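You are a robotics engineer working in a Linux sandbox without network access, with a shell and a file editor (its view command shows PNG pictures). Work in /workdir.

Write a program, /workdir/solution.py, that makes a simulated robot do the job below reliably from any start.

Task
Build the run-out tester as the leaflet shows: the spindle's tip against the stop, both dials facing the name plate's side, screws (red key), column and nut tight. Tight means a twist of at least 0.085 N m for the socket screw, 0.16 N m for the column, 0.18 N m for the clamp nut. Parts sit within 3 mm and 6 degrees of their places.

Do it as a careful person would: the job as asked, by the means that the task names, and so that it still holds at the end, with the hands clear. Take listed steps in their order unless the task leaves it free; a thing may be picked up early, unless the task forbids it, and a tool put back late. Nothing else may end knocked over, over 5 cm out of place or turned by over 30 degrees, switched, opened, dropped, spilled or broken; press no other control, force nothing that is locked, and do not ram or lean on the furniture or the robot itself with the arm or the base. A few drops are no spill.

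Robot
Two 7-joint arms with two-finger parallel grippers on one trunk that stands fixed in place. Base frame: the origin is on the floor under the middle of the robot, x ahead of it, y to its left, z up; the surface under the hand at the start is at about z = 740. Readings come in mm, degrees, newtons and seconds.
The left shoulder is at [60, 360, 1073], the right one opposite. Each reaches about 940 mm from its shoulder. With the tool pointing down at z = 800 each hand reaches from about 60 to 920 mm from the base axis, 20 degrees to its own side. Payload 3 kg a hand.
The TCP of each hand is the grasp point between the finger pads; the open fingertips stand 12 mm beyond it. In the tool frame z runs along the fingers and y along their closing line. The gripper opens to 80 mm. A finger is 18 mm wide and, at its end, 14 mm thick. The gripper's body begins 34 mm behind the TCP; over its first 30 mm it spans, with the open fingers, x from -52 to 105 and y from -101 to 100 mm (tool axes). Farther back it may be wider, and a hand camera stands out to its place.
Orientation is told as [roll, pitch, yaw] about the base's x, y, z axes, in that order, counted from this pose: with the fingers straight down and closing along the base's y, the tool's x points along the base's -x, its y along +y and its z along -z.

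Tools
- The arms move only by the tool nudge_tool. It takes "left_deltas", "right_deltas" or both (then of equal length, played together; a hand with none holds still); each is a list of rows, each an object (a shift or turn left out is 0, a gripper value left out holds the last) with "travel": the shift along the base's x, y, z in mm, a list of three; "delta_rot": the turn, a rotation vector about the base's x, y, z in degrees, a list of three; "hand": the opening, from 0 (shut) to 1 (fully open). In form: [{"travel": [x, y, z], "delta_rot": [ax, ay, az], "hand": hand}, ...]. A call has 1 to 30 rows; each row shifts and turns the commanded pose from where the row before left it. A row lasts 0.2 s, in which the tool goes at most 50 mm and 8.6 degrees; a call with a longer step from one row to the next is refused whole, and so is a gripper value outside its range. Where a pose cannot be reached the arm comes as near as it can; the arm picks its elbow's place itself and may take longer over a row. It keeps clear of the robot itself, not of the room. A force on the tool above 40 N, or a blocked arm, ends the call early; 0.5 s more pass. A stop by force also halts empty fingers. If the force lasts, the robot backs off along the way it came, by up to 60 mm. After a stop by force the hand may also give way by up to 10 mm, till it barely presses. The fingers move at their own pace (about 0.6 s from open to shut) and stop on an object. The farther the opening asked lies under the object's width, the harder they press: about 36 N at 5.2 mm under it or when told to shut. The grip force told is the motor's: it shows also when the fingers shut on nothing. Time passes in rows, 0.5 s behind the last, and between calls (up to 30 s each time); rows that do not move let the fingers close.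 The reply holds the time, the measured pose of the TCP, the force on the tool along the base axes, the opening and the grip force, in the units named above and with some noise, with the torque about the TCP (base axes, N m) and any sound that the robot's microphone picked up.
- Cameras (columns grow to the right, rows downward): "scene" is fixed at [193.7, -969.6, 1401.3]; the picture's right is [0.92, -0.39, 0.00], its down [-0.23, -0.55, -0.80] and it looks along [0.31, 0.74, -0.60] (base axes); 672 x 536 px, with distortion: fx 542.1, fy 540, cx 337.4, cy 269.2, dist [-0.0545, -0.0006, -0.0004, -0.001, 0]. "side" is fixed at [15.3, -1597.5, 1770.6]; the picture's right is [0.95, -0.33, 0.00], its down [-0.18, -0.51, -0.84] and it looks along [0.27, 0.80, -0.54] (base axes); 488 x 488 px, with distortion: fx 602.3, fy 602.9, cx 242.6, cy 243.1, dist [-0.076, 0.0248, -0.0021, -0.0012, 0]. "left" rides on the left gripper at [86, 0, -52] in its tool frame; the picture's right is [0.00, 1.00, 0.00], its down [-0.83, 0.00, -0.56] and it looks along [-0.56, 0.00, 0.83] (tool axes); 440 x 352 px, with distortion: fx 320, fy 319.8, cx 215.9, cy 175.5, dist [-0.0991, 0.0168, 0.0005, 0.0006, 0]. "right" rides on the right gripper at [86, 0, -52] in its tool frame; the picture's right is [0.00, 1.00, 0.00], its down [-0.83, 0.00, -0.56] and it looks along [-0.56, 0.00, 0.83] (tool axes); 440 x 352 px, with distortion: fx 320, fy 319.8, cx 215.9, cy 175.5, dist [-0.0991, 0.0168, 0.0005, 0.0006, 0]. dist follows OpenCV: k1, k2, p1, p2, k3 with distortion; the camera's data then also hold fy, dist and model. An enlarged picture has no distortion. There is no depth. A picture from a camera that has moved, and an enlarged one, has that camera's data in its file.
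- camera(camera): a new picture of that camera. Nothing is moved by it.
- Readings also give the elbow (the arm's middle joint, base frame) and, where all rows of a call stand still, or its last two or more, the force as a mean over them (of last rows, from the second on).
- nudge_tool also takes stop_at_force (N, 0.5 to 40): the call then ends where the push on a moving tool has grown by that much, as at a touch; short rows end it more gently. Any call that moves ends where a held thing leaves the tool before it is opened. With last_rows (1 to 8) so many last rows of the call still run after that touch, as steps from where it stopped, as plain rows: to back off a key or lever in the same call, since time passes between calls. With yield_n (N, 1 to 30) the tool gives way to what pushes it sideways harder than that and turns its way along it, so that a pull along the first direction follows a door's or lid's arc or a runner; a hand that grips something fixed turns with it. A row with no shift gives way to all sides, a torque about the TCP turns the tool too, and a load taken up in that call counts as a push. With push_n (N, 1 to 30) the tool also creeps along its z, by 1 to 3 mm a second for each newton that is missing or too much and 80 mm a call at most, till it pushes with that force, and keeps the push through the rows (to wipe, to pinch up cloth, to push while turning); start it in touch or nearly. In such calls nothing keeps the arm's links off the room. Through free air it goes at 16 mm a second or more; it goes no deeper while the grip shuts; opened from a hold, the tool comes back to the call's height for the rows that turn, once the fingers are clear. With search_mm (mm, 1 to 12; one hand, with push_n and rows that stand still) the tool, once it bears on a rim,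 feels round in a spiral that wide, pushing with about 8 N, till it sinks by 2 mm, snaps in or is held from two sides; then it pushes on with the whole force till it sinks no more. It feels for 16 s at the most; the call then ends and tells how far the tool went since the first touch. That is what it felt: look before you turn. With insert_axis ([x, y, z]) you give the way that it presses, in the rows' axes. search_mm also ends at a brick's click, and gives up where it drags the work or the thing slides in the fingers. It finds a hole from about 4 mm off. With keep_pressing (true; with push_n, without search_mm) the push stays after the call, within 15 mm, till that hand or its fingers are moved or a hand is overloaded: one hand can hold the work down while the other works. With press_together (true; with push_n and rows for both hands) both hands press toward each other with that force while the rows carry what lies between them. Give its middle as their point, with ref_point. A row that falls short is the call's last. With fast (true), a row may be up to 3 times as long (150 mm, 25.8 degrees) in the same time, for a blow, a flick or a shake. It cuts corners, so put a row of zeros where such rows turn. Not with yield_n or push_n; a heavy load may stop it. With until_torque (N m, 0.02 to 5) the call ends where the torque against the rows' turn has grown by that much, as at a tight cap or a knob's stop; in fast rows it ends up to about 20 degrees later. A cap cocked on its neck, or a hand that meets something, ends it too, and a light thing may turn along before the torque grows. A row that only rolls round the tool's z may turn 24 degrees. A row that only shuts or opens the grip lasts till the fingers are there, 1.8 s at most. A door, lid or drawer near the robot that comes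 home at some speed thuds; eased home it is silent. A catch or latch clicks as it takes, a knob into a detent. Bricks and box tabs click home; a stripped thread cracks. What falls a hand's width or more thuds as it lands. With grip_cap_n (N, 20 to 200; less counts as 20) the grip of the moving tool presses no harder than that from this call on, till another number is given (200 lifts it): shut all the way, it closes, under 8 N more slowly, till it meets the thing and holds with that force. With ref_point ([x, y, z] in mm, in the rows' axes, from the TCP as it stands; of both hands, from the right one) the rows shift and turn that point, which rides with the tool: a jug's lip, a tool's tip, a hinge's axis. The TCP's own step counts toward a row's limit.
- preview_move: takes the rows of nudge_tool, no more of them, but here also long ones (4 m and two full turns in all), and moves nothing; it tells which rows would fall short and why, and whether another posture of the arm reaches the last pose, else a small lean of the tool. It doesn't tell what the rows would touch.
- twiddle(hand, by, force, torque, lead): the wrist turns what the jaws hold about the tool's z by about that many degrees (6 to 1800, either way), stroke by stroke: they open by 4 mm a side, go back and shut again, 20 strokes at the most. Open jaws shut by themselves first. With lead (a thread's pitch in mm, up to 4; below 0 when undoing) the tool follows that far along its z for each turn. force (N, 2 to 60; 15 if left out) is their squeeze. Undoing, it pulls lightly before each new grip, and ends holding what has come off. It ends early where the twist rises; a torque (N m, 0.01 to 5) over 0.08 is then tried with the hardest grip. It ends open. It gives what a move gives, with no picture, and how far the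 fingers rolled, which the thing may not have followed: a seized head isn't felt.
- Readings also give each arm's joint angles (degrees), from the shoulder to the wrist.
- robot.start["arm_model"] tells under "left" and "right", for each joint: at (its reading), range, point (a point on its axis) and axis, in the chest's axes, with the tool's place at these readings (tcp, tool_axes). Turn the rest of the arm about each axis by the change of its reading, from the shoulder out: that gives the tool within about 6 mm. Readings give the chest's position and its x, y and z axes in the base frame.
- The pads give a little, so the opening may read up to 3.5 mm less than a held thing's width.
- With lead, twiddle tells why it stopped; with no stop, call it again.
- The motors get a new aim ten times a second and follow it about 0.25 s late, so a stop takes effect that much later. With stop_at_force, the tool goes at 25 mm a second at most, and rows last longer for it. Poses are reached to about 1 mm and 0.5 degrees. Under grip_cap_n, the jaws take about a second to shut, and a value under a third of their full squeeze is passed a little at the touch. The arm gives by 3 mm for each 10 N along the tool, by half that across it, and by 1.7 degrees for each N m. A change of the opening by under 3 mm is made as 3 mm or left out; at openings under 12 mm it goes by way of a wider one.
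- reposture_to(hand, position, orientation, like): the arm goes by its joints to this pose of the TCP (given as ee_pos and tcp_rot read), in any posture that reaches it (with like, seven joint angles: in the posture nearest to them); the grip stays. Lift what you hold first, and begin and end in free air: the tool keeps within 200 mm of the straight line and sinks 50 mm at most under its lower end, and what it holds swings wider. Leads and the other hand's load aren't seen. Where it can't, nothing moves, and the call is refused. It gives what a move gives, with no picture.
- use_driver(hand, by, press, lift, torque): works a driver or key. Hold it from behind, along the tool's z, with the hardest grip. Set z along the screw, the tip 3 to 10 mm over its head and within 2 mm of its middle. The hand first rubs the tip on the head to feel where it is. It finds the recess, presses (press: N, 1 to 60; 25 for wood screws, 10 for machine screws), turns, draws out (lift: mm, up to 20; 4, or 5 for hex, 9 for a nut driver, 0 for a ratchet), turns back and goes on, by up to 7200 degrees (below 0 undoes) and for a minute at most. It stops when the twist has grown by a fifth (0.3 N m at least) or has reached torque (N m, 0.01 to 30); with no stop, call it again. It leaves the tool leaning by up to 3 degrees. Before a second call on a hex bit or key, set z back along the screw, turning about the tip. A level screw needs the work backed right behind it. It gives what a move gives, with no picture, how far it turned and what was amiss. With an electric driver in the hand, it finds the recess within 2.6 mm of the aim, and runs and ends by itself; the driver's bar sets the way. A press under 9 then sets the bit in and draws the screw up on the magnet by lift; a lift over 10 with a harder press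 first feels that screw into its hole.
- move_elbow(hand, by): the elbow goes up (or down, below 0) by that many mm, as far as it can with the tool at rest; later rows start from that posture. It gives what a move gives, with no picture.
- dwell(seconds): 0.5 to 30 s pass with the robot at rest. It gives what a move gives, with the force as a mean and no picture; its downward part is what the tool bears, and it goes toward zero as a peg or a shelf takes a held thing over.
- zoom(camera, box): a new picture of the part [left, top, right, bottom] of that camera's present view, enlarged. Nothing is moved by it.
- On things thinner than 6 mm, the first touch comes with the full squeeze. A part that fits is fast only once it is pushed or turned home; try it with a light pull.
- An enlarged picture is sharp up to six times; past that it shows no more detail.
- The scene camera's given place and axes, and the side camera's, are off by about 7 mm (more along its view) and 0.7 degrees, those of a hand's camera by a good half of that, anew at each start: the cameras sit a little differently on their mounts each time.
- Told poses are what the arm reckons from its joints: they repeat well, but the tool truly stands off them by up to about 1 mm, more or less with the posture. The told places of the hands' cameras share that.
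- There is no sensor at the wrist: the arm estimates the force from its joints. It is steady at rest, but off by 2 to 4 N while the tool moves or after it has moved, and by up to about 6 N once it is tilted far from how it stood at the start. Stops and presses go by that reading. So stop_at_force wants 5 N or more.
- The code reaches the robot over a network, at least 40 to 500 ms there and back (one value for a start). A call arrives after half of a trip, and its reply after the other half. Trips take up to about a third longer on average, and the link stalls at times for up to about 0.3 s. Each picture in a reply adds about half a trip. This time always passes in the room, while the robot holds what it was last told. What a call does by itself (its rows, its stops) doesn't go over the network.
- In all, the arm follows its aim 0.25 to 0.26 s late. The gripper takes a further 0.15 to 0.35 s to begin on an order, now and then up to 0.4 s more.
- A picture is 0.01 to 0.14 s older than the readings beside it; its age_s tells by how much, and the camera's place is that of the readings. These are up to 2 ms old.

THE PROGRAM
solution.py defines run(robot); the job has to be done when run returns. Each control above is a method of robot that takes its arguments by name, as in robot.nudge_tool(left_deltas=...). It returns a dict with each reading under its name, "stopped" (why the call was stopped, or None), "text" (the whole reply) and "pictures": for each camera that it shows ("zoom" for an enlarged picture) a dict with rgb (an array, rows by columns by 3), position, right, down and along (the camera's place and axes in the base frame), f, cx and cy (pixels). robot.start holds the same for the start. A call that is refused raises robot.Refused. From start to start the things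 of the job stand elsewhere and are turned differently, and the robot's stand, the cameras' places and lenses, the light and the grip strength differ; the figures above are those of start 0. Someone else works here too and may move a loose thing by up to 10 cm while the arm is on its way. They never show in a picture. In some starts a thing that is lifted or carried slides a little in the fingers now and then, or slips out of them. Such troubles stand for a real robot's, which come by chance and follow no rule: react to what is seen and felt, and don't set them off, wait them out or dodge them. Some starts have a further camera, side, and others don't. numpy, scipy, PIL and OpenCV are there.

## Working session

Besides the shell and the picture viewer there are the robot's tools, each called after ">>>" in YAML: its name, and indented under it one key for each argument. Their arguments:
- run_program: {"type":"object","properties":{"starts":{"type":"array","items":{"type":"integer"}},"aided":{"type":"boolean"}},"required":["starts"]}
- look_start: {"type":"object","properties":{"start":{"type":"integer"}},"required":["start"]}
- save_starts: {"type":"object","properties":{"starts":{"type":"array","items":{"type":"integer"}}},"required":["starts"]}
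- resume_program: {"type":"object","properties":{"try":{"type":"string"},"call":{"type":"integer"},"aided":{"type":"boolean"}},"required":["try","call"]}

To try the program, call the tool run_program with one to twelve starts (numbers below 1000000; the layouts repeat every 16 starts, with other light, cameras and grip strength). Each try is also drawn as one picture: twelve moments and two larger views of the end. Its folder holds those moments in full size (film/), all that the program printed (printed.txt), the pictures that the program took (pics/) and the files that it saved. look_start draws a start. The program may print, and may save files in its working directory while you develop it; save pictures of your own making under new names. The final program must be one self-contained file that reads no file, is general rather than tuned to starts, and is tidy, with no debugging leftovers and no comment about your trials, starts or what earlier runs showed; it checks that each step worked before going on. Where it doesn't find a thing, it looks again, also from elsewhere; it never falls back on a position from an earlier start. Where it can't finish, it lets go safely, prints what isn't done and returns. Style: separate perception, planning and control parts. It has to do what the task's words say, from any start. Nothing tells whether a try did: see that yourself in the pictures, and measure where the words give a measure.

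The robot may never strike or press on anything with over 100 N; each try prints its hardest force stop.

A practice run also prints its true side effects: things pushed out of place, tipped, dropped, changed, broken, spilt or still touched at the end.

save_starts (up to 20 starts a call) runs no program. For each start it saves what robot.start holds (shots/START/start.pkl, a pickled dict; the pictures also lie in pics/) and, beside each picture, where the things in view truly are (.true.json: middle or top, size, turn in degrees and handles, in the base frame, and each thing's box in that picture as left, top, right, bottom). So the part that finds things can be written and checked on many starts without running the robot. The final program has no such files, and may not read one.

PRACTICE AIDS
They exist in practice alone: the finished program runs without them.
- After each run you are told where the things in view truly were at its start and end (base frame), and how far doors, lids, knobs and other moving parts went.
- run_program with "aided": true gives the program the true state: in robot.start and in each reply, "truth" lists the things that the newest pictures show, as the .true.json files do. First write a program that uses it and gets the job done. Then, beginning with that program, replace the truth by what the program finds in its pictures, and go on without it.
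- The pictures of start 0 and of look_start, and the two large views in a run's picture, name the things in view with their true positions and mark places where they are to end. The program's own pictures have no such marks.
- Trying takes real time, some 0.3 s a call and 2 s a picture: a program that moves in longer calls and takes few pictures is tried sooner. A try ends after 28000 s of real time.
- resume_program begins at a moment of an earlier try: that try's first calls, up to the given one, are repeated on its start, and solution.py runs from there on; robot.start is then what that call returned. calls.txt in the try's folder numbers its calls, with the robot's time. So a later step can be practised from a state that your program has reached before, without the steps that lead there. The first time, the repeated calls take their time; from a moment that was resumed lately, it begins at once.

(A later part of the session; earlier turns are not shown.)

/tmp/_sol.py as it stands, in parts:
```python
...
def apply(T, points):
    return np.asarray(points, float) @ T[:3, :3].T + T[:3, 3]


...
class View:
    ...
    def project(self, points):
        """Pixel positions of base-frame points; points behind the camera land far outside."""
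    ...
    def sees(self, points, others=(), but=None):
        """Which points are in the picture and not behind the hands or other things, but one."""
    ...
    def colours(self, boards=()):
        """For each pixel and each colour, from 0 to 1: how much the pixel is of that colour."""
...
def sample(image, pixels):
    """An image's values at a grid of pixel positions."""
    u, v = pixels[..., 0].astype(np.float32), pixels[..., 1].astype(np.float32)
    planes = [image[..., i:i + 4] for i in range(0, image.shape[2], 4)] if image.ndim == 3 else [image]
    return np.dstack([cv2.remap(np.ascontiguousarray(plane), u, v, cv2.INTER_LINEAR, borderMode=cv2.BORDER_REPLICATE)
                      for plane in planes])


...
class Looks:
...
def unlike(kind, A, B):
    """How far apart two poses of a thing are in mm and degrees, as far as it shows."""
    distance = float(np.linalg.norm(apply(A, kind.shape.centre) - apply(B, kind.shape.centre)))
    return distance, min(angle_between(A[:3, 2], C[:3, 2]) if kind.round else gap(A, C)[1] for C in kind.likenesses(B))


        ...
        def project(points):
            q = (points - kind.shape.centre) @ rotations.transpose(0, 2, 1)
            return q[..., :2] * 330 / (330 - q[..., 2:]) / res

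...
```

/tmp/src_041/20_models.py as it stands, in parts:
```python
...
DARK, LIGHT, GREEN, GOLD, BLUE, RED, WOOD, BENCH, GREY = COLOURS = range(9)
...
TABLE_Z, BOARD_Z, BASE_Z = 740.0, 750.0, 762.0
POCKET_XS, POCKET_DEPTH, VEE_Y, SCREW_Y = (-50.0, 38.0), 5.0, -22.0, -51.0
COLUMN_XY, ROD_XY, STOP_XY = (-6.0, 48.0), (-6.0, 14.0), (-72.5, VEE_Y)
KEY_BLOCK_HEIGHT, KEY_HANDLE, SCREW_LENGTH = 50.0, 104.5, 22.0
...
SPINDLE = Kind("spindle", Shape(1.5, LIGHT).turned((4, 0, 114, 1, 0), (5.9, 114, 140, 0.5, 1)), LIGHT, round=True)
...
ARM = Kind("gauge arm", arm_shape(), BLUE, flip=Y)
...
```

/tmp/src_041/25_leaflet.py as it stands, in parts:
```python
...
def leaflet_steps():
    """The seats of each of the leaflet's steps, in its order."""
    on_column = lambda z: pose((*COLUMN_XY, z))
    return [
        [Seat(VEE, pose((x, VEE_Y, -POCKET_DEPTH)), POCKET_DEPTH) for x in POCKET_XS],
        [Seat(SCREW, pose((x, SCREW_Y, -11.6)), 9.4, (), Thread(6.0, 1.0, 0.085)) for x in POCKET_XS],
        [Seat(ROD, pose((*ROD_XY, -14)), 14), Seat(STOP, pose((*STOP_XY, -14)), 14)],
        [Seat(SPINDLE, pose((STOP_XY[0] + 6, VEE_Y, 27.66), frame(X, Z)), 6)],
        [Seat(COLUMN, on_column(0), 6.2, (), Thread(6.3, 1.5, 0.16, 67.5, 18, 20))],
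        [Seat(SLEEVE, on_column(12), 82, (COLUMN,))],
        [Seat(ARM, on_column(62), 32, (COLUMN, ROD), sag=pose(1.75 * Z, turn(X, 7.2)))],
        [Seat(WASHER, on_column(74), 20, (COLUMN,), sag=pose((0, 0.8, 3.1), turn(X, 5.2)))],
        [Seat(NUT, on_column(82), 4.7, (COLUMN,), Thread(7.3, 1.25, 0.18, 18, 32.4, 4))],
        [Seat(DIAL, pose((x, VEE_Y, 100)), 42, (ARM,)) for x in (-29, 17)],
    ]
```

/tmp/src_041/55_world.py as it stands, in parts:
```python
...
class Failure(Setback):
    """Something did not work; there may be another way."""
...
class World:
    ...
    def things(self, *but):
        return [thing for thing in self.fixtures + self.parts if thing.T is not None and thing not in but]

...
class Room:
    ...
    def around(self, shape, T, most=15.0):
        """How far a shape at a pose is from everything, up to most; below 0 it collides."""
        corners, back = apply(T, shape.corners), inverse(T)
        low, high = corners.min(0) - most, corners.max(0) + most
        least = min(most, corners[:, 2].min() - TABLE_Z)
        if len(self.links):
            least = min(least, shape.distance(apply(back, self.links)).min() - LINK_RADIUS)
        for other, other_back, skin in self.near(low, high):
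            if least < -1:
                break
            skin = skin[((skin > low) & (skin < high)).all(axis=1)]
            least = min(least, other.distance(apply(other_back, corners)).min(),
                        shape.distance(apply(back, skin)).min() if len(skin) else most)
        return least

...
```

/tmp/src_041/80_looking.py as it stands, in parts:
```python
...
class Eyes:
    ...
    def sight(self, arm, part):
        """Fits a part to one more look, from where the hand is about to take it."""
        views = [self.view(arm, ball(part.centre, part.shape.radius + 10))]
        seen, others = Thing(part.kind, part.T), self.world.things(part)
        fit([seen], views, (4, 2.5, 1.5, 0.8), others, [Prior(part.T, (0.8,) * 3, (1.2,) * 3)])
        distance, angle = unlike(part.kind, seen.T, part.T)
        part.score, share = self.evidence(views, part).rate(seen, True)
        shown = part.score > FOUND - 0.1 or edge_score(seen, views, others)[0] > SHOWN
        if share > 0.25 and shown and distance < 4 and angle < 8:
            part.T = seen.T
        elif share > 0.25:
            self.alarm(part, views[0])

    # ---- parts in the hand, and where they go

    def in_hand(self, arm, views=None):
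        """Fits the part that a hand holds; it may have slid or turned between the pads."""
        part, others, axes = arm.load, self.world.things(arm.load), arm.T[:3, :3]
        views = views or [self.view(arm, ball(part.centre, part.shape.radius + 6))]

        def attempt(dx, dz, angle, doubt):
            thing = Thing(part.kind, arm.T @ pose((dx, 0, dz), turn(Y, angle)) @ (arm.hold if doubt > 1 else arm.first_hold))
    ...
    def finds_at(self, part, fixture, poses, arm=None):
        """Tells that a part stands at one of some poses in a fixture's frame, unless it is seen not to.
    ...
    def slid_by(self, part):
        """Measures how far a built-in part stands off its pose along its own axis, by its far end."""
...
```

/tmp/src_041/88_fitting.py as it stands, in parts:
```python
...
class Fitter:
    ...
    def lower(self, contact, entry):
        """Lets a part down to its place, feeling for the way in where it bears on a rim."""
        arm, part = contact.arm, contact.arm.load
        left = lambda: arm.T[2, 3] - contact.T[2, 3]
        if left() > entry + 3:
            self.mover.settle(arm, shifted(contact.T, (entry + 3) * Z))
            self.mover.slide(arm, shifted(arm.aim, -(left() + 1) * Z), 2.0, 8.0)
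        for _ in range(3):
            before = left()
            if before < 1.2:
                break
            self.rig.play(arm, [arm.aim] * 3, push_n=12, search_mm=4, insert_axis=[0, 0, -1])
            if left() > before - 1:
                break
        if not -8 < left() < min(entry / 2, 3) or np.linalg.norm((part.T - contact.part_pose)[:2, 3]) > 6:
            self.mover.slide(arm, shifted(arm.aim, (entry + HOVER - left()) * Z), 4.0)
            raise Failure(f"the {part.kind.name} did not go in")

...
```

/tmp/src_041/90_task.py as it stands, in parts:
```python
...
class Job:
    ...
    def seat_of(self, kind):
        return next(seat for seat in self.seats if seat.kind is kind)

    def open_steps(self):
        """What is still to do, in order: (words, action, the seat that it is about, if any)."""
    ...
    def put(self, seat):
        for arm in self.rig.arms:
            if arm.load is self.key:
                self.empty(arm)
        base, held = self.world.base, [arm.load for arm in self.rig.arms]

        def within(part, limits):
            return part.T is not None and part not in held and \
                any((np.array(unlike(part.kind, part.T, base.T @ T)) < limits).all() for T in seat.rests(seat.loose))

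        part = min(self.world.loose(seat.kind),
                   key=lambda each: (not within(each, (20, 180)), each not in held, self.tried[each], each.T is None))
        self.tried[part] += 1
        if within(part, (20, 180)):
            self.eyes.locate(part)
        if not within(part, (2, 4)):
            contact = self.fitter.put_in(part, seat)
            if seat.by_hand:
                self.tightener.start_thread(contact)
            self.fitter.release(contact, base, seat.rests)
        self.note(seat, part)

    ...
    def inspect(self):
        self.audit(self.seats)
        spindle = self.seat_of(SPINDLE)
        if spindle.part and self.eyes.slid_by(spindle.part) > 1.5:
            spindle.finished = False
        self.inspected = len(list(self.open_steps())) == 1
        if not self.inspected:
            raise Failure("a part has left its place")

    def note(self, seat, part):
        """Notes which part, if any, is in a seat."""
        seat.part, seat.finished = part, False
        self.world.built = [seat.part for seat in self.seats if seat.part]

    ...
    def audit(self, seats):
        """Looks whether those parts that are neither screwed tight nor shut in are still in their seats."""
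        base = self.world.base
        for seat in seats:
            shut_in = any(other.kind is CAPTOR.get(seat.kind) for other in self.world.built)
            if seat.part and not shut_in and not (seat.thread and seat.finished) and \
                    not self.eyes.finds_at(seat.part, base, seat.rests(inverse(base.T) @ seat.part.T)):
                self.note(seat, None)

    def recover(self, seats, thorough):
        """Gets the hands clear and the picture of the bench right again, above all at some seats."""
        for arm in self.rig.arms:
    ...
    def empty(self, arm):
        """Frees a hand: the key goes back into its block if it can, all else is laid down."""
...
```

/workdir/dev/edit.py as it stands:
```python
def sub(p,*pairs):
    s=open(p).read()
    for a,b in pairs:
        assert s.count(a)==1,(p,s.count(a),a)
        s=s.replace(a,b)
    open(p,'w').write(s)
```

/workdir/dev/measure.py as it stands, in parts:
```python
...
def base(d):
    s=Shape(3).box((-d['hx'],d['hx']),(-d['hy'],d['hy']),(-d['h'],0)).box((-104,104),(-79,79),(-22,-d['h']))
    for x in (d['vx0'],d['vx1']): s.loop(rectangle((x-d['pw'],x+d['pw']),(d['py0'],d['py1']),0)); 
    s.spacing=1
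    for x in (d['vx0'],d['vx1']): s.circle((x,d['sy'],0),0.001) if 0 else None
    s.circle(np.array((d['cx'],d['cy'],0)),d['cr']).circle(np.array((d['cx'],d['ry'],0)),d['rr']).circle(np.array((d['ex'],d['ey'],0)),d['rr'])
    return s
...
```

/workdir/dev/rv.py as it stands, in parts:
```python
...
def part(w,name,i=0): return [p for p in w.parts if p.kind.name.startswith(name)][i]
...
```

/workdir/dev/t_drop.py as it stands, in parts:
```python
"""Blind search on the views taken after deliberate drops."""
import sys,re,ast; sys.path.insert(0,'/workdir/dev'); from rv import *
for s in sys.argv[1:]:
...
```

```bash
cd /workdir && cat > /tmp/e1.py <<'EOF'
import sys; sys.path.insert(0,'/workdir/dev')
from edit import sub
sub('src/55_world.py',("if least < -1:\n                break","if least < -2:\n                break"))
sub('src/88_fitting.py',("min(entry / 2, 3)","min(entry / 2, 4.5)"))
sub('src/80_looking.py',
('''        distance, angle = unlike(part.kind, seen.T, part.T)
        return None if share < 0.2 else bool(part.score > least and distance < 3 and angle < 6)
''','''        distance, angle = unlike(part.kind, seen.T, part.T)
        covered = self.notches_covered(part, views) if part.kind is SPINDLE else []
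        if not all(covered):
            return False
        return None if share < 0.2 else bool(part.score > least - 0.065 * len(covered) and distance < 3 and angle < 6)

    def notches_covered(self, spindle, views):
        """For each vee block whose notch is in sight: whether the spindle hides its green."""
        greens = {}
        for view, x in itertools.product(views, POCKET_XS):
            points = apply(self.world.base.T, [(x + dx, VEE_Y + dy, NOTCH_Z + 2.7) for dx in (-3, 0, 3) for dy in (-1.5, 0, 1.5)])
            seen = view.sees(points, self.world.things(spindle))
            if seen.mean() >= 0.6:
                greens[x] = max(greens.get(x, 0), sample(view.colours()[..., GREEN], view.project(points[seen])[None]).mean())
        return [green < 0.3 for green in greens.values()]
'''))
sub('src/20_models.py',("POCKET_XS, POCKET_DEPTH, VEE_Y, SCREW_Y = (-50.0, 38.0), 5.0, -22.0, -51.0","POCKET_XS, POCKET_DEPTH, VEE_Y, SCREW_Y = (-50.0, 38.0), 5.0, -22.0, -51.0\nSPINDLE_Z = 27.66"))
sub('src/80_looking.py',("NOTCH_Z + 2.7","SPINDLE_Z + 2"))
sub('src/25_leaflet.py',("VEE_Y, 27.66)","VEE_Y, SPINDLE_Z)"))
sub('src/90_task.py',
('''                self.empty(arm)
        base, held''','''                self.empty(arm)
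        if seat.kind is ARM and not self.audit([self.seat_of(SPINDLE)]):
            raise Failure("the spindle, which the gauge arm would cover, has left its place")
        base, held'''),
('''        self.audit(self.seats)
        spindle = self.seat_of(SPINDLE)
        if spindle.part and self.eyes.slid_by(spindle.part) > 1.5:
            spindle.finished = False
        self.inspected = len(list(self.open_steps())) == 1
        if not self.inspected:
            raise Failure("a part has left its place")
''','''        spindle = self.seat_of(SPINDLE)
        if not self.audit(self.seats):
            raise Failure("a part has left its place")
        if not self.eyes.finds_at(spindle.part, self.world.base, [spindle.T]):
            raise Failure("the spindle does not lie in both vee blocks")
        if self.eyes.slid_by(spindle.part) > 1.5:
            spindle.finished = False
            raise Failure("the spindle has left the stop")
        self.inspected = True
'''),
('''        """Looks whether those parts that are neither screwed tight nor shut in are still in their seats."""''',
 '''        """Looks whether the parts that are neither screwed tight nor shut in are in their seats; tells whether all are."""'''),
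('''                self.note(seat, None)

''','''                self.note(seat, None)
        return all(seat.part for seat in seats)

'''))
EOF
python /tmp/e1.py && grep -n "27.66" src/*; cat dev/lg.py; cat dev/debug.py
```

```text
src/20_models.py:10:SPINDLE_Z = 27.66
"""lg.py run [from [to]] [pattern]: a compact log"""
import sys,re,glob
run=sys.argv[1]; nums=[int(a) for a in sys.argv[2:] if a.isdigit()]; pat=[a for a in sys.argv[2:] if not a.isdigit()]
a,b=(nums+[0,10**6][len(nums):])
for l in open(glob.glob(f'/workdir/runs/{run}/log.txt')[0]):
    l=re.sub(r'stops so far: \d+, the hardest at \d+ N( \| )?','',l.rstrip()); m=re.match(r'\[(\d+) t(\d+) c\d+\] *',l)
    if m:
        if not a<=int(m[1])<=b: continue
        l=f'{m[1]} '+l[m.end():]
    if re.search(r"(\{\}|\{'stop_at_force': [\d.]+\}) F .*:: $",l) and max(abs(float(x)) for x in re.search(r'F \[(.*?)\]',l)[1].split(','))<7: continue
    l=re.sub(r"'hand'.*'torque': [\d.]+|, 'insert_axis': \[0, 0, -1\]|nudge_tool |\(left hand\)|\(right hand\)|stop_at_|socket ",'',l); l=re.sub(r' +',' ',l)
    if not pat or re.search(pat[0],l): print(l[:int(pat[1][1:]) if pat[1:] else 170])
# ---- development only
import pickle, time, traceback, resource
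_KINDS={k.name:k for k in PARTS+(BASE,VEE_BOARD,GAUGE_BOARD,LEAFLET)}
_LOG=open('log.txt','w'); _N=[0]; _T=[0.0]; _VIEWS=[]
_W0=time.time(); LIMIT=3000
class Abort(BaseException): pass
def log(*a):
    print(f'[{_N[0]} t{_T[0]:.0f} c{time.process_time():.0f}]',*a,file=_LOG,flush=True)
def _fmt(T): return f'{T[:3,3].round(1).tolist()} z{T[:3,2].round(2).tolist()} yaw{heading(T[:3,0]):.0f}'
_call=Rig.call
def _logged_call(self,tool,**k):
    try: r=_call(self,tool,**k)
    except Failure as f:
        _N[0]+=1; log('REFUSED',f,np.round(k.get('like',0)),[a.joints.round() for a in self.arms]); raise
    _N[0]+=1; _T[0]=r.get('t',_T[0])
    if r.get('truth'): _B['truth']=r['truth']
    if _T[0]>LIMIT: raise Abort
    txt=' | '.join(l for l in r['text'].split('\n') if l and not l.startswith(('left_','right_','chest','t:')) and 'joints allow' not in l and not l.startswith('stops so far')).replace('the commanded pose now lies on the row\'s line, as far along as the tool got','').replace('the force on the tool changed by as much as was asked','FORCE').replace('the commanded pose is now the measured one','')
    opts={a:b for a,b in k.items() if not a.endswith('deltas')}
    if tool in('camera','zoom') or 'every row is in reach' in txt: return r
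    side=k.get('hand') or ('left' if 'left_deltas' in k else 'right'); a=self.arms[side=='right']
    if tool=='reposture_to': opts={}
    opts.pop('fast',None)
    if 'until_torque' in k and 'crack' not in txt and 'sound' not in txt: return r
    if r.get('stopped') or set(opts)-{'stop_at_force'} or tool not in('nudge_tool','reposture_to') or txt or np.linalg.norm(a.force)>7:
        log('   ',tool,side[0],len(k.get(side+'_deltas',[])),opts,'F',a.force.round(1).tolist(),'Tz',a.torque[2],'w',a.width,'z',a.T[2,3].round(1),'yaw',round(heading(-a.T[:3,0])),'::',txt[:600])
    return r
Rig.call=_logged_call
def _things(w): return [(t.kind.name if t.kind.colour!=SOFT else t.shape.corners,t.T) for t in w.fixtures+w.parts]
_view=Eyes.view
def _logged_view(self,arm,points=None):
    v=_view(self,arm,points)
    pic=dict(rgb=cv2.imencode('.png',v.rgb)[1],position=v.told[:3,3],right=v.told[:3,0],down=v.told[:3,1],along=v.told[:3,2],f=v.f[0],fy=v.f[1],cx=v.c[0],cy=v.c[1],dist=v.dist)
    with open('views.pkl','ab') as f: pickle.dump(dict(n=_N[0],truth=_B.pop('truth',None),pic=pic,side=arm.side,place=arm.camera.place,mount=arm.camera.mount,bench=arm.camera.bench,hands=[(a.width,a.T) for a in self.rig.arms],things=_things(self.world),nb=len(self.world.boards)),f)
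    return v
Eyes.view=_logged_view
def _wrap(cls,name,after=None,before=None):
    f=getattr(cls,name)
    def g(self,*a,**k):
        if before: before(self,*a,**k)
        try: r=f(self,*a,**k)
        except Setback as e:
            log('  !',name,e); raise
        if after: after(self,r,*a,**k)
        return r
    setattr(cls,name,g)
_wrap(Eyes,'confirm',lambda s,r,part,point=None,follow=True: log('confirm',part.kind.name,r,f'{part.score:.2f}',None if point is None else point.round(),part.T is not None and _fmt(pose(part.centre,part.T[:3,:3]))))
_wrap(Eyes,'find_base',lambda s,r,v: log('base',_fmt(s.world.base.T),[(t.kind.name,round(float(t.score),2),t.T[:2,3].round().tolist(),round(heading(t.T[:3,0]))) for t in s.world.boards+s.world.scenery]))
_wrap(Eyes,'survey',lambda s,r: log('survey',_fmt(s.world.base.T),[(p.kind.name[:6],round(float(p.score),2)) for p in s.world.parts],'MB',resource.getrusage(0).ru_maxrss//1000))
_wrap(Mover,'travel')
_wrap(Evidence,'heed',lambda s,r,ch: log('sweep',[round(float(c.mean()),4) for c in ch]))
def save_state(job,tag):
    rig,world=job.rig,job.world
    log('=====',tag,f'{(time.time()-_W0)/60:.0f}min')
    idx=lambda p: None if p is None else world.parts.index(p)
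    if not _B.get('saved'): pickle.dump({k:v for k,v in rig.robot.start.items()},open('start.pkl','wb')); _B['saved']=1
    if job.eyes.first_views and not _B.get('first'):
        _B['first']=1; pickle.dump(([(dict(rgb=v.rgb,position=v.told[:3,3],right=v.told[:3,0],down=v.told[:3,1],along=v.told[:3,2],f=v.f[0],fy=v.f[1],cx=v.c[0],cy=v.c[1],dist=v.dist),v.camera is rig.arms[1].camera,[h.T for h in v.hands]) for v in job.eyes.first_views],[(t.kind.name,t.T) for t in job.eyes.first_places]),open('first.pkl','wb'))
    pickle.dump(dict(n=_N[0],things=_things(world),built=[idx(p) for p in world.built],scores=[t.score for t in world.fixtures],
        places=[a.camera.place for a in rig.arms],arms=[(a.camera.mount,a.camera.bench,idx(a.load),a.hold,a.aim,a.pinch) for a in rig.arms],
        seats=[(idx(s.part),s.finished) for ss in job.steps for s in ss],flags=(job.surveyed,job.key_out,job.inspected)),open(f'state_{_N[0]}.pkl','wb'))
def _thing(k,T): return Thing(_KINDS[k] if isinstance(k,str) else Kind('rag',Shape(8,SOFT).solid(k),SOFT),T)
def load_world(d):
    th=[_thing(*t) for t in d['things']]; w=World(); n=len(w.parts); nb=d.get('nb',2)
    w.base,w.boards,w.scenery,w.parts=th[0],th[1:1+nb],th[1+nb:-n],th[-n:]; w.built=[w.parts[i] for i in d.get('built',[])]
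    return w
def load_job(robot,path):
    import os
    d=pickle.load(open(path,'rb')); now=robot.start; _N[0]=d['n']
    class Proxy:
        start={**pickle.load(open(os.path.dirname(path)+'/start.pkl','rb')),**{k:v for k,v in now.items() if k not in('pictures','arm_model')}}
        def __getattr__(s,n): return getattr(robot,n)
    job=Job(Proxy()); rig=job.rig; w=job.world; vars(w).update(vars(load_world(d)))
    for t,sc in zip(w.fixtures,d['scores']): t.score=sc
    for a,(m,b,l,h,aim,a.pinch),a.camera.place in zip(rig.arms,d['arms'],d['places']):
        a.camera.mount,a.camera.bench,a.load,a.hold,a.aim=m,b,None if l is None else w.parts[l],h,aim
    for s,(i,s.finished) in zip([s for ss in job.steps for s in ss],d['seats']): s.part=None if i is None else w.parts[i]
    job.surveyed,job.key_out,job.inspected=d['flags']
    if os.path.exists(os.path.dirname(path)+'/first.pkl'):
        vs,ps=pickle.load(open(os.path.dirname(path)+'/first.pkl','rb'))
        job.eyes.first_views=[View(p,rig.arms[r].camera,[Thing(hand_kind(80),T) for T in hs]) for p,r,hs in vs]; job.eyes.first_places=[_thing(*t) for t in ps]
    return job
def _c(c): return f"{c.arm.side[0]} w{c.grasp.width:.0f} o{c.opening:.0f} lean{angle_between(c.T[:3,2],-Z):.0f} c{c.cost:.1f} G{c.grasp.T[:3,3].round().tolist()}"
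def _pl(pl): return 'None' if pl is None else f'{pl.cost:.1f} {_c(pl.take)} | {_c(pl.put)}'+(f' | HO lean{angle_between(pl.give.T[:3,2],-Z):.0f} {pl.give.T[:3,3].round()}' if pl.give else '')
_wrap(Planner,'plan',lambda s,r,part,*a,**k: log('plan',part.kind.name,_pl(r)))
_wrap(Planner,'aside',lambda s,r,part,*a,**k: log('aside',part.kind.name,_pl(r)))
_B={}
_wrap(Eyes,'sight',lambda s,r,arm,part: log('sight',f'{part.score:.2f}',arm.T[:3,:3].T.dot(part.centre-apply(_B['T'],part.shape.centre)).round(1),np.round(unlike(part.kind,part.T,_B['T'])[1],1)),lambda s,arm,part:_B.update(T=part.T))
_wrap(Eyes,'in_hand',lambda s,r,arm,v=None: log('in_hand',f'{arm.load.score:.2f}',apply(arm.hold@inverse(_B['h']),0*Z).round(1).tolist(),rotvec(arm.hold[:3,:3]@_B['h'][:3,:3].T).round(1)),lambda s,arm,v=None:_B.update(h=arm.hold))
_wrap(Eyes,'refit',lambda s,r,f,v,**k: log('refit',f.kind.name[:5],f'{f.score:.2f}',(f.T-_B['b'])[:3,3].round(1),rotvec(f.T[:3,:3]@_B['b'][:3,:3].T).round(2)),lambda s,f,v,**k:_B.update(b=f.T))
_wrap(Fitter,'lower',lambda s,r,c,*a,**k: log('lowered',(c.arm.T-c.T)[:3,3].round(1),rotvec(c.arm.T[:3,:3]@c.T[:3,:3].T).round(1),'F',c.arm.force.round(1)))
_wrap(Planner,'pass_on',lambda s,r,arm,*a,**k: log('pass_on',_pl(r)))
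np.set_printoptions(suppress=True)
_wrap(Eyes,'offset',lambda s,r,th,v,p: th and log('offset',r.round(2)))
_wrap(Handler,'close_in',lambda s,r,part,c,T: log('gripped w',c.arm.width,'missed',apply(inverse(c.arm.T),T[:3,3]).round(1),'F',c.arm.force.round(1)))

_wrap(Eyes,'shows',lambda s,r,part,v,l: log('shows',part.kind.name,r,f'{part.score:.2f}'))
_wrap(Eyes,'height_over',lambda s,r,arm,seat: log('height',round(r,2),f'{seat.part.score:.2f}'))
_wrap(Eyes,'find_again',lambda s,r,f: log('find_again',f.kind.name,_fmt(f.T)))
_wrap(Tightener,'turn_down',None,lambda s,seat,r: log('strokes',r.arm.side,r.span,r.helper and _fmt(r.helper.T)))
_wrap(Eyes,'slid_by',lambda s,r,p: log('slid_by',round(r,2)))
_wrap(Planner,'spindle_push',lambda s,r,seat: log('pusher',r and (r.arm.side,_fmt(r.T))))
_wrap(Tightener,'stroke',lambda s,r,arm,st,span,th,pace,tw: log('stroke',pace,round(tw,2),round(r[0]),r[1],'Tz',*_B['tz'][-2:],'F',_B['F'],'w',_B['w']))
_play=Rig.play
def _p(s,arm,path,opening=None,**o):
    r=_play(s,arm,path,opening,**o); _B['tz']=_B.get('tz',[])[-3:]+[arm.torque[2]]
    if 'until_torque' in o: _B.update(F=arm.force.round().tolist(),w=arm.width)
    if opening==0: _B['ff']=r.get(arm.side+'_finger_force')
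    return r
Rig.play=_p
_wrap(Eyes,'socket',lambda s,r,arm,near: log('socket',f'{arm.load.score:.3f}',(crossing([r[0],(near,Z)])-near).round(2),r[1],'tip',arm.hold[:3,3].round(1)))
_wrap(Tightener,'enter',lambda s,r,arm,top,flat,off: log('enter',r,off,f'z{top[2]:.1f} q7',arm.joints[6],(arm.load.T[:3,3]-top).round(1),'F',arm.force.round(1)))
_wrap(Tightener,'find_socket',lambda s,r,arm,near: log('found',r.round(1),(r-near).round(1)))
_wrap(Tightener,'feel_tip',lambda s,r,arm,near: log('felt',arm.hold[:3,3].round(1),arm.force.round(1)))
_wrap(Tightener,'key_stroke',lambda s,r,arm,top,th: log('key_stroke',r,arm.joints.round(),'Tz',_B['tz'],'w',arm.width,'z',arm.load.T[2,3].round(1)))
_wrap(Eyes,'alarm',lambda s,r,th,v: log('alarm waived',th.kind.name))
_wrap(Mover,'follow',lambda s,r,arm,poses: len(poses)>1 and log('followed',len(poses)))
for _n in ('survey','put','finish','stow_key','inspect'):
    _wrap(Job,_n,None,lambda s,*a,_n=_n: save_state(s,_n+' '+(a[0].kind.name if a else '')))
RESUME=None
def main(job): job.run()
def run(robot):
    job=load_job(robot,'/workdir/runs/'+RESUME) if RESUME else Job(robot)
    try: main(job)
    except Abort: print('ABORTED')
    except Exception: log(traceback.format_exc()); print('CRASH')
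    log('end MB',resource.getrusage(0).ru_maxrss//1000,'grip',_B.get('ff'),'base',job.world.base.T is not None and _fmt(job.world.base.T))
```

```bash
cd /workdir && for s in 98 99 111 102 100 109; do echo == $s; cat runs/041_start$s/printed.txt | head -20; done
```

```text
== 98
Could not tighten the socket screw: the key has slid in the fingers.
Could not tighten the socket screw: the key has slid in the fingers.
Could not tighten the socket screw: the key has slipped out.
Could not tighten the socket screw: the key is not where it was.
Could not tighten the socket screw: the key is not where it was.
Could not put in the washer: the washer has slipped out.
The run-out tester is built.
== 99
Could not put in the socket screw: the socket screw has slipped out.
Could not tighten the socket screw: the socket screw is not on its thread.
Could not tighten the socket screw: the key has slid in the fingers.
Could not tighten the socket screw: the key is not where it was.
Could not put in the spindle: the spindle has slipped out.
The run-out tester is built.
== 111
Could not put in the socket screw: the socket screw is not where it was.
Could not put in the socket screw: the socket screw has slipped out.
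Could not tighten the socket screw: the key has slid in the fingers.
Could not tighten the socket screw: the key has slipped out.
Could not tighten the socket screw: the key was missed.
Could not tighten the socket screw: the key was missed.
Could not tighten the socket screw: no clear way was found.
The run-out tester is built.
== 102
Could not put in the dial: the dial was missed.
The run-out tester is built.
== 100
Could not put in the vee block: the vee block has slipped out.
Could not tighten the socket screw: the key has slid in the fingers.
Could not tighten the socket screw: the key has slid in the fingers.
Could not put in the end stop: the end stop has slipped out.
Could not put in the gauge arm: the gauge arm did not go in.
Could not put in the dial: the dial is not where it was.
Could not put in the dial: the dial was missed.
The run-out tester is built.
== 109
Could not tighten the socket screw: the key has slid in the fingers.
The run-out tester is built.
```

```bash
cd /workdir && python dev/lg.py 041_start98 270 540 . x150 | grep -v "refit\|offset\|move_elbow" | cut -c1-150 | head -130
```

```text
270 0.183 [-0.22 0.15 0.23] 51 tip [ 1. -0.1 107.2]
272 enter True (0, 0) z777.9 q7 -187.5 [-0.1 0.2 -2.7] F [ 1. -0.7 2.2]
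274 key_stroke False [ 76. 28. -38. 117. 27. 42. 86.] Tz [np.float64(0.11), np.float64(0.0), np.float64(0.17), np.float64(0.06)] w 14.3 z 774.5
276 0.165 [ 0.05 -0.05 0.89] 57 tip [ 1.4 0. 107.2]
278 enter True (0, 0) z777.6 q7 -137.4 [ 0.8 -0.2 -0.8] F [ 3.9 -0.1 5.2]
280 key_stroke False [ 80. 30. -43. 117. 30. 44. 88.] Tz [np.float64(0.4), np.float64(0.16), np.float64(-0.02), np.float64(0.23)] w 14.3 z 776.4
282 0.182 [ 0.09 -0.1 -0.31] 54 tip [ 1.3 0.2 107.2]
284 enter True (0, 0) z776.8 q7 -136.5 [ 0.8 0.4 -0.7] F [ 2.1 -1.4 5.3]
286 key_stroke False [ 82. 32. -46. 116. 33. 45. 87.] Tz [np.float64(0.37), np.float64(0.14), np.float64(0.07), np.float64(0.0)] w 14.3 z 775.5
288 0.185 [ 0.08 -0.09 0.69] 54 tip [ 1.3 0.8 107.2]
290 enter True (0, 0) z776.6 q7 -137.9 [ 0.4 0.4 -1.2] F [ 1.8 -1.2 5.4]
292 key_stroke False [ 86. 34. -49. 116. 37. 47. 84.] Tz [np.float64(0.1), np.float64(-0.01), np.float64(0.13), np.float64(0.17)] w 14.3 z 774.5
294 0.189 [-0.17 0.22 -0.89] 54 tip [ 1.9 0.4 107.2]
296 enter True (0, 0) z775.5 q7 -138.7 [ 0.6 0.1 -0.7] F [ 3.7 -2.6 4.8]
299 key_stroke False [ 68. 26. -30. 117. 19. 42. -24.] Tz [np.float64(0.0), np.float64(0.13), np.float64(0.11), np.float64(0.1)] w 14.3 z 774.1
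301 0.184 [ 0.14 -0.12 -0.09] 51 tip [ 2.2 0.9 107.2]
303 enter True (0, 0) z775.1 q7 -194.6 [ 0.5 0.3 -0.6] F [ 0.1 -0.9 6.5]
305 key_stroke False [ 90. 38. -55. 115. 41. 49. 82.] Tz [np.float64(0.17), np.float64(0.28), np.float64(0.24), np.float64(0.01)] w 14.3 z 773.5
307 0.188 [-0.05 0.07 0.51] 51 tip [ 2.6 0.4 107.2]
309 enter True (0, 0) z774.6 q7 -138.8 [ 0.5 0.2 -1.2] F [ 0.5 -0.8 6.3]
311 key_stroke False [ 92. 39. -56. 116. 43. 50. 81.] Tz [np.float64(0.06), np.float64(0.14), np.float64(0.25), np.float64(0.02)] w 14.3 z 772.6
313 0.191 [0. 0. 0.] 54 tip [ 3.3 0.8 107.2]
315 r 4 {} F [0.0, -2.5, 21.3] Tz 0.06 w 14.3 z 886.3 yaw 175 ::
315 ! enter the key has slid in the fingers
316 ! finish the key has slid in the fingers
320 shows screw True 0.34
320 ===== finish screw 24min
325 in_hand 0.42 [-0.4, 0.2, 0.3] [ 0.5 -0.4 0.4]
326 0.173 [-0.13 0.05 -5.27] 54 tip [ 2.4 0.1 107.5]
328 0.146 [ 0.01 -0.01 -4.94] 57 tip [ 2.5 -0. 107.5]
328 found [521.2 12.9 773.7] [-0.2 -0. -5.2]
330 r 11 {'force': 6.0} F [1.1, -0.2, 1.4] Tz 0.06 w 14.3 z 888.6 yaw -133 :: stopped in row 5 : FORCE;
330 felt [ -0.8 -0. 113.7] [ 1.1 -0.2 1.4]
332 0.163 [ 0.06 -0.03 0.58] 54 tip [ -1.5 -0.2 113.7]
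334 enter True (0, 0) z774.0 q7 -183.6 [-0. 0. -2.7] F [ 1.5 -0.3 3.8]
336 key_stroke False [ 59. 24. -20. 118. 12. 40. 89.] Tz [np.float64(0.05), np.float64(0.33), np.float64(-0.02), np.float64(0.13)] w 14.3 z 770.5
338 0.169 [ 0.5 -0.35 -0.01] 0 tip [ -1.2 0.8 113.7]
340 enter True (0, 0) z773.3 q7 -136.5 [-0.3 -0.4 -2.7] F [0.4 0.6 2.2]
344 key_stroke True [ 33. 22. 6. 118. -4. 39. -81.] Tz [np.float64(-0.11), np.float64(0.1), np.float64(0.19), np.float64(0.2)] w 14.3 z 770.6
347 height 1.02 0.51
347 ===== finish screw 26min
353 in_hand 0.44 [0.1, -0.3, 1.1] [-0.1 -0.2 -0.5]
354 0.179 [-0.11 -0.02 -0.35] 12 tip [ -1.2 0.6 114.8]
356 0.178 [-0.26 0.09 -0.72] 12 tip [ -1.2 0.1 114.8]
356 found [468.4 83.3 778.3] [-0.4 0.2 -0.7]
358 r 11 {'force': 6.0} F [1.6, -1.5, 2.9] Tz 0.07 w 14.3 z 893.3 yaw -110 :: stopped in row 7 : FORCE;
358 felt [ -0.7 0.1 113.8] [ 1.6 -1.5 2.9]
360 0.183 [ 0.12 -0.04 0.28] 12 tip [ -0.8 0.4 113.8]
362 enter True (0, 0) z778.4 q7 -193.5 [ 0.4 -0.1 -2.6] F [ 0.8 -0.6 1.8]
364 key_stroke False [ 68. 25. -22. 115. 13. 42. 89.] Tz [np.float64(-0.05), np.float64(0.25), np.float64(0.07), np.float64(0.06)] w 14.3 z 774.8
366 0.184 [-0.08 0.04 -0.27] 9 tip [ -1. -0.1 113.8]
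368 enter True (0, 0) z777.5 q7 -136.3 [ 0.5 0.7 -2.6] F [ 0.8 -2.7 3.6]
370 key_stroke False [ 75. 26. -28. 115. 18. 42. 92.] Tz [np.float64(0.06), np.float64(0.2), np.float64(0.11), np.float64(-0.05)] w 14.3 z 774.2
372 0.191 [ 0.14 -0.08 0.33] 9 tip [ -1.6 0.7 113.8]
374 enter True (0, 0) z777.1 q7 -137.7 [-0.1 -0. -2.8] F [0.7 0.2 3.7]
376 key_stroke False [ 79. 28. -33. 115. 22. 44. 90.] Tz [np.float64(-0.07), np.float64(0.17), np.float64(0.23), np.float64(0.06)] w 14.3 z 773.4
378 0.181 [ 0.23 -0.16 -0.54] 3 tip [ -1.7 1.3 113.8]
380 enter True (0, 0) z776.2 q7 -133.9 [ 0.1 -0.1 -2.5] F [ 0.6 -0.6 4. ]
382 key_stroke False [ 83. 30. -38. 114. 26. 45. 90.] Tz [np.float64(0.19), np.float64(0.12), np.float64(0.14), np.float64(0.2)] w 14.3 z 773.0
384 0.180 [-0.02 0.01 -0.46] 0 tip [ -2.1 1.1 113.8]
386 enter True (0, 0) z775.3 q7 -132.2 [ 0.2 -0.2 -2.5] F [2. 0.5 2.9]
388 key_stroke False [ 86. 31. -41. 114. 29. 46. 90.] Tz [np.float64(0.25), np.float64(0.28), np.float64(0.3), np.float64(0.16)] w 14.3 z 772.2
390 0.174 [ 0.47 -0.38 -1.24] 0 tip [ -2. 2.4 113.7]
392 enter True (0, 0) z774.1 q7 -135.0 [-0.1 -0.7 -1.6] F [ 0. -1.9 5.2]
394 key_stroke False [ 89. 32. -44. 114. 33. 47. 87.] Tz [np.float64(0.05), np.float64(0.24), np.float64(0.02), np.float64(-0.16)] w 14.3 z 771.6
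396 0.167 [-0.06 0.05 0.28] 0 tip [ -2.2 1.8 113.7]
398 enter True (0, 0) z773.6 q7 -135.1 [ 0. 0.1 -2. ] F [-1.4 0. 5.1]
400 key_stroke False [ 93. 35. -48. 113. 36. 49. 85.] Tz [np.float64(0.17), np.float64(0.21), np.float64(0.11), np.float64(0.13)] w 14.3 z 770.8
402 0.169 [-0.23 0.22 0.43] 0 tip [ -0. 1. 113.8]
403 r 6 {} F [-0.1, -1.2, 9.4] Tz 0.17 w 14.0 z 894.7 yaw 180 ::
404 r 5 {} F [0.7, -1.0, 26.7] Tz 0.19 w 14.0 z 892.5 yaw 180 ::
404 ! enter the key has slid in the fingers
405 ! finish the key has slid in the fingers
407 reposture_to r 0 {} F [0.8, 0.2, 0.0] Tz 0.03 w 0.0 z 1263.1 yaw 115 :: heard: thud | stopped : the held thing left the tool;
408 dwell r 0 {'seconds': 1.0} F [0.8, 0.1, 0.0] Tz 0.03 w 0.0 z 1263.0 yaw 115 :: heard: thud, thud
409 ! travel the key has slipped out
409 ===== finish screw 30min
414 confirm key False 0.17 None [339.7, -461.8, 806.0] z[0.0, 0.01, 1.0] yaw-65
426 sweep [0.0011, 0.0029, 0.0093]
436 confirm key True 0.99 None [608.0, -744.3, 748.5] z[-0.92, 0.39, 0.05] yaw67
436 confirm key True 0.99 [ 564. -717. 758.] [608.0, -744.3, 748.5] z[-0.92, 0.39, 0.05] yaw67
436 plan key 6.1 r w5 o17 lean3 c0.4 G[0.0, -6.0, 70.0] | l w15 o27 lean0 c0.0 G[0.0, 0.0, 108.0] | HO lean52 [ 480. -180. 860.]
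441 sight 0.91 [-0.6 0. 1.3] 3.6
444 gripped w 4.2 missed [-0.1 0.3 0.2] F [ 0.4 -0.2 1.8]
446 in_hand 0.66 [-1.0, 0.1, 0.3] [-0. -1.3 0.1]
448 r 4 {} F [-0.1, -0.7, 0.8] Tz 0.1 w 0.0 z 878.7 yaw 157 :: heard: thud | stopped in row 4 : the held thing left the tool;
449 dwell r 0 {'seconds': 1.0} F [-0.3, -1.1, 0.8] Tz 0.28 w 0.0 z 878.7 yaw 157 ::
450 ! follow the key has slipped out
450 ! travel the key has slipped out
450 ! finish the key has slipped out
454 shows screw False 0.25
454 shows screw False 0.25
454 shows screw True 0.69
454 ===== finish screw 33min
465 confirm key True 1.01 None [625.3, -749.9, 748.3] z[-0.94, 0.35, 0.05] yaw-111
465 confirm key True 1.01 None [625.3, -749.9, 748.3] z[-0.94, 0.35, 0.05] yaw-111
465 plan key 6.3 r w5 o17 lean3 c0.7 G[0.0, 6.0, 70.0] | l w15 o27 lean0 c0.0 G[0.0, 0.0, 108.0] | HO lean52 [ 480. -180. 860.]
470 sight 0.94 [-1.2 0.2 0.9] 2.7
473 gripped w 4.2 missed [-0.7 0.3 0.6] F [ 0.7 -0.6 3.7]
475 in_hand 0.64 [-1.2, 0.1, 0.2] [-0. -1.2 0.1]
480 in_hand 0.58 [-1.2, 0.0, -0.3] [-0. -3. -0.]
483 ! alarm the key is not where it was
483 ! sight the key is not where it was
483 ! finish the key is not where it was
487 shows screw True 0.45
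487 ===== finish screw 34min
487 pass_on 8.6 r w5 o12 lean0 c0.0 G[-0.0, 7.0, 67.0] | l w15 o27 lean30 c4.4 G[3.0, 0.0, 110.0] | HO lean51 [ 540. -180. 860.]
491 in_hand 0.58 [-0.0, -0.0, -0.0] [0. 1.6 0. ]
494 ! alarm the key is not where it was
494 ! sight the key is not where it was
494 ! finish the key is not where it was
494 pass_on 8.5 r w5 o12 lean51 c0.0 G[-0.0, 7.0, 67.0] | l w15 o27 lean30 c4.2 G[1.0, 0.0, 107.0] | HO lean51 [ 540. -180. 860.]
498 in_hand 0.59 [0.0, -0.0, -0.0] [0. 0.2 0. ]
501 alarm waived key
501 sight -0.26 [0. 0. 0.] 0.0
504 gripped w 14.6 missed [-0.1 0.4 -0. ] F [ 2.6 3.8 -1.7]
509 in_hand 0.65 [-1.6, 0.1, 2.2] [-0.4 -0.4 0.1]
511 REFUSED reposture_to was refused: it found no way there; nothing moved [ 37. -21. 3. 162. -24. 62. -34.] [array([ 20., 40., 19., 90., 49., 56., -1
513 followed 41
517 in_hand 0.61 [-2.4, -0.1, 3.1] [ 0.5 2.1 -0.1]
521 in_hand 0.73 [-0.3, 0.0, 0.2] [ 0. 0.4 -0. ]
524 l 28 {'force': 8.0} F [0.2, -0.4, -0.7] Tz 0.12 w 14.6 z 910.4 yaw -90 :: stopped in row 6 : FORCE;
525 l 3 {'push_n': 12, 'search_mm': 4} F [1.1, -0.5, -0.5] Tz -0.02 w 14.6 z 860.1 yaw -90 :: the left tool went since the first touch: [-2.7, -0.1, -
525 lowered [-2.4 -0.7 -4.4] [ 0.3 -0.1 0.3] F [ 1.1 -0.5 -0.5]
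529 shows key False 0.31
532 shows key True 0.62
535 shows screw True 0.49
535 ===== finish screw 36min
540 confirm key True 0.90 None [309.0, 231.0, 806.0] z[-0.0, 0.0, 1.0] yaw-90
540 plan key 1.9 r w15 o27 lean0 c0.0 G[0.0, 0.0, 108.0] | r w15 o27 lean0 c0.0 G[0.0, 0.0, 108.0]
```

```bash
cd /workdir && python dev/lg.py 041_start111 385 600 . x170 | grep -v "refit\|offset\|move_elbow\|key_stroke" | cut -c1-170 | head -90
```

```text
391 height 1.22 0.52
391 ===== finish screw 34min
397 in_hand 0.48 [-0.1, -0.1, 0.8] [-0.4 -0. -0.4]
398 0.171 [-0.21 0.17 -0.9 ] 9 tip [ 6.2 0.4 106.9]
400 0.182 [-0.34 0.13 -1.6 ] 12 tip [ 5.9 -0.2 106.9]
400 found [487.7 26. 778.6] [-0.5 0.5 -1. ]
402 l 11 {'force': 6.0} F [-0.4, -0.9, -0.2] Tz 0.2 w 14.5 z 888.7 yaw -109 :: stopped in row 7 : FORCE;
402 felt [ 5. -0.2 108.8] [-0.4 -0.9 -0.2]
404 0.159 [ 0.02 -0.01 -0.18] 12 tip [ 6.3 -0. 108.8]
405 l 3 {} F [-1.8, 1.4, 9.2] Tz 0.05 w 14.3 z 895.4 yaw 71 ::
406 l 5 {} F [-1.2, -2.0, 20.6] Tz 0.04 w 14.5 z 891.5 yaw 71 ::
406 ! enter the key has slid in the fingers
407 ! finish the key has slid in the fingers
411 shows screw True 0.58
411 ===== finish screw 35min
416 in_hand 0.43 [-1.9, 0.2, 5.9] [-1.1 0.6 0.3]
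416 pass_on None
424 l 4 {} F [-0.3, -0.9, -1.0] Tz -0.08 w 27.4 z 869.8 yaw 171 :: heard: thud
432 confirm key False 0.43 None [624.7, -151.3, 795.1] z[-0.0, 0.0, 1.0] yaw171
443 confirm key True 1.02 None [674.0, -229.7, 745.4] z[0.98, 0.2, 0.05] yaw101
443 plan key 6.2 r w5 o17 lean3 c0.0 G[0.0, 8.0, 70.0] | l w15 o27 lean0 c0.0 G[0.0, 0.0, 108.0] | HO lean52 [540. 180. 860.]
447 sight 0.88 [-2. -0.6 0. ] 0.3
450 gripped w 4.3 missed [ 0.7 0. -0. ] F [-1.2 1.5 -1.1]
452 in_hand 0.61 [-3.5, 0.1, 0.7] [-0.4 -2.8 0.1]
454 r 3 {} F [-0.9, -0.5, 0.0] Tz 0.09 w 0.0 z 865.3 yaw 11 :: stopped in row 3 : the held thing left the tool;
455 dwell r 0 {'seconds': 1.0} F [-0.8, -0.6, -0.2] Tz 0.09 w 0.0 z 865.0 yaw 11 ::
456 ! follow the key has slipped out
456 ! travel the key has slipped out
456 ! finish the key has slipped out
459 shows screw True 0.60
459 ===== finish screw 37min
469 confirm key True 0.74 None [628.8, -235.9, 796.0] z[0.0, 0.0, -1.0] yaw86
469 confirm key True 0.74 None [628.8, -235.9, 796.0] z[0.0, 0.0, -1.0] yaw86
469 plan key 7.5 r w5 o17 lean45 c1.3 G[2.0, 0.0, 68.0] | l w15 o27 lean0 c0.0 G[0.0, 0.0, 108.0] | HO lean71 [540. 180. 860.]
474 sight 1.33 [-0.4 -0.4 -0.8] 0.4
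477 gripped w 5.0 missed [0.6 0.6 0.3] F [-2.2 -0.2 0.5]
479 in_hand 0.46 [-0.4, 0.2, -0.2] [-0.2 -2.1 -0. ]
485 in_hand 0.32 [3.6, 0.0, -0.1] [-0.9 -4.1 -0.1]
488 sight 0.36 [ 0.4 -0.4 0.1] 2.1
493 ! close_in the key was missed
493 ! finish the key was missed
494 REFUSED reposture_to was refused: it found no way there; nothing moved [ -20. -45. 0. 130. 0. 95. -108.] [array([ -12., 25., 6., 121., 56., 77., -114.]), array([ 21.,
497 followed 62
502 shows screw True 0.57
502 ===== finish screw 39min
502 pass_on 4.9 r w5 o12 lean0 c0.0 G[4.0, 1.0, 71.0] | l w15 o27 lean0 c0.6 G[0.0, 0.0, 108.0] | HO lean67 [540. 180. 860.]
505 REFUSED reposture_to was refused: it found no way there; nothing moved [ 22. 46. 20. 96. 83. 48. -102.] [array([-19., -45., -0., 130., -0., 95., -22.]), array([ -13.,
508 followed 61
509 in_hand 0.40 [0.1, 0.1, -0.0] [0.1 0.7 0.1]
512 sight 0.45 [-0.1 0.1 -0.2] 1.0
517 ! close_in the key was missed
517 ! finish the key was missed
517 pass_on 4.9 r w5 o12 lean67 c0.0 G[4.0, 1.0, 71.0] | l w15 o27 lean0 c0.6 G[0.0, 0.0, 108.0] | HO lean68 [540. 180. 860.]
521 in_hand 0.35 [0.0, -0.2, 0.1] [ 0. 0.3 -0.1]
524 sight 0.41 [-0.1 -0.1 -0.1] 1.3
529 ! close_in the key was missed
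543 shows screw True 0.59
543 ===== finish screw 42min
554 confirm key True 0.74 None [403.2, 276.9, 768.6] z[-0.39, 0.87, 0.29] yaw114
554 confirm key True 0.74 None [403.2, 276.9, 768.6] z[-0.39, 0.87, 0.29] yaw114
554 plan key 7.0 l w5 o17 lean32 c0.7 G[-3.0, 0.0, 69.0] | r w15 o27 lean0 c0.0 G[0.0, 0.0, 108.0] | HO lean58 [540. 180. 860.]
558 sight 1.07 [1. 0.1 1.3] 0.7
561 gripped w 4.7 missed [ 0.7 -0.4 0.2] F [-0.3 -1.4 0.9]
563 in_hand 0.68 [-0.8, -0.0, 0.2] [ 0.1 1.6 -0. ]
568 in_hand 0.68 [0.3, 0.1, -0.2] [-0.1 -0.6 0.2]
572 sight 1.03 [-0.9 -0.3 0.3] 0.7
575 gripped w 15.0 missed [ 0.5 0. -0.3] F [ 0.4 3.4 -1.3]
580 in_hand 0.63 [-0.2, 0.2, 0.0] [ 0.1 -0.2 0.2]
580 ! travel no clear way was found
580 ! finish no clear way was found
582 REFUSED reposture_to was refused: it found no way there; nothing moved [-19. 4. 31. 125. -13. 45. -3.] [array([-20., -45., -0., 130., -0., 95., 45.]), array([-18., 54
584 followed 34
588 shows screw True 0.53
588 ===== finish screw 44min
593 in_hand 0.55 [0.3, 0.1, -0.3] [-0. 0. 0.1]
594 0.146 [-0.05 -0.02 -0.55] 9 tip [ 0.6 0.1 106.9]
596 0.167 [-0.05 0.02 -1. ] 12 tip [ 0.7 0.1 106.9]
596 found [487.4 25.5 777.9] [-0.1 0.1 -0.9]
598 r 11 {'force': 6.0} F [0.0, 0.1, -1.6] Tz 0.01 w 15.0 z 883.7 yaw -115 :: stopped in row 10 : FORCE;
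598 felt [ 1.9 0.1 104.6] [ 0. 0.1 -1.6]
600 0.175 [ 0.06 -0.02 0.11] 9 tip [ 1.7 -0.2 104.6]
```

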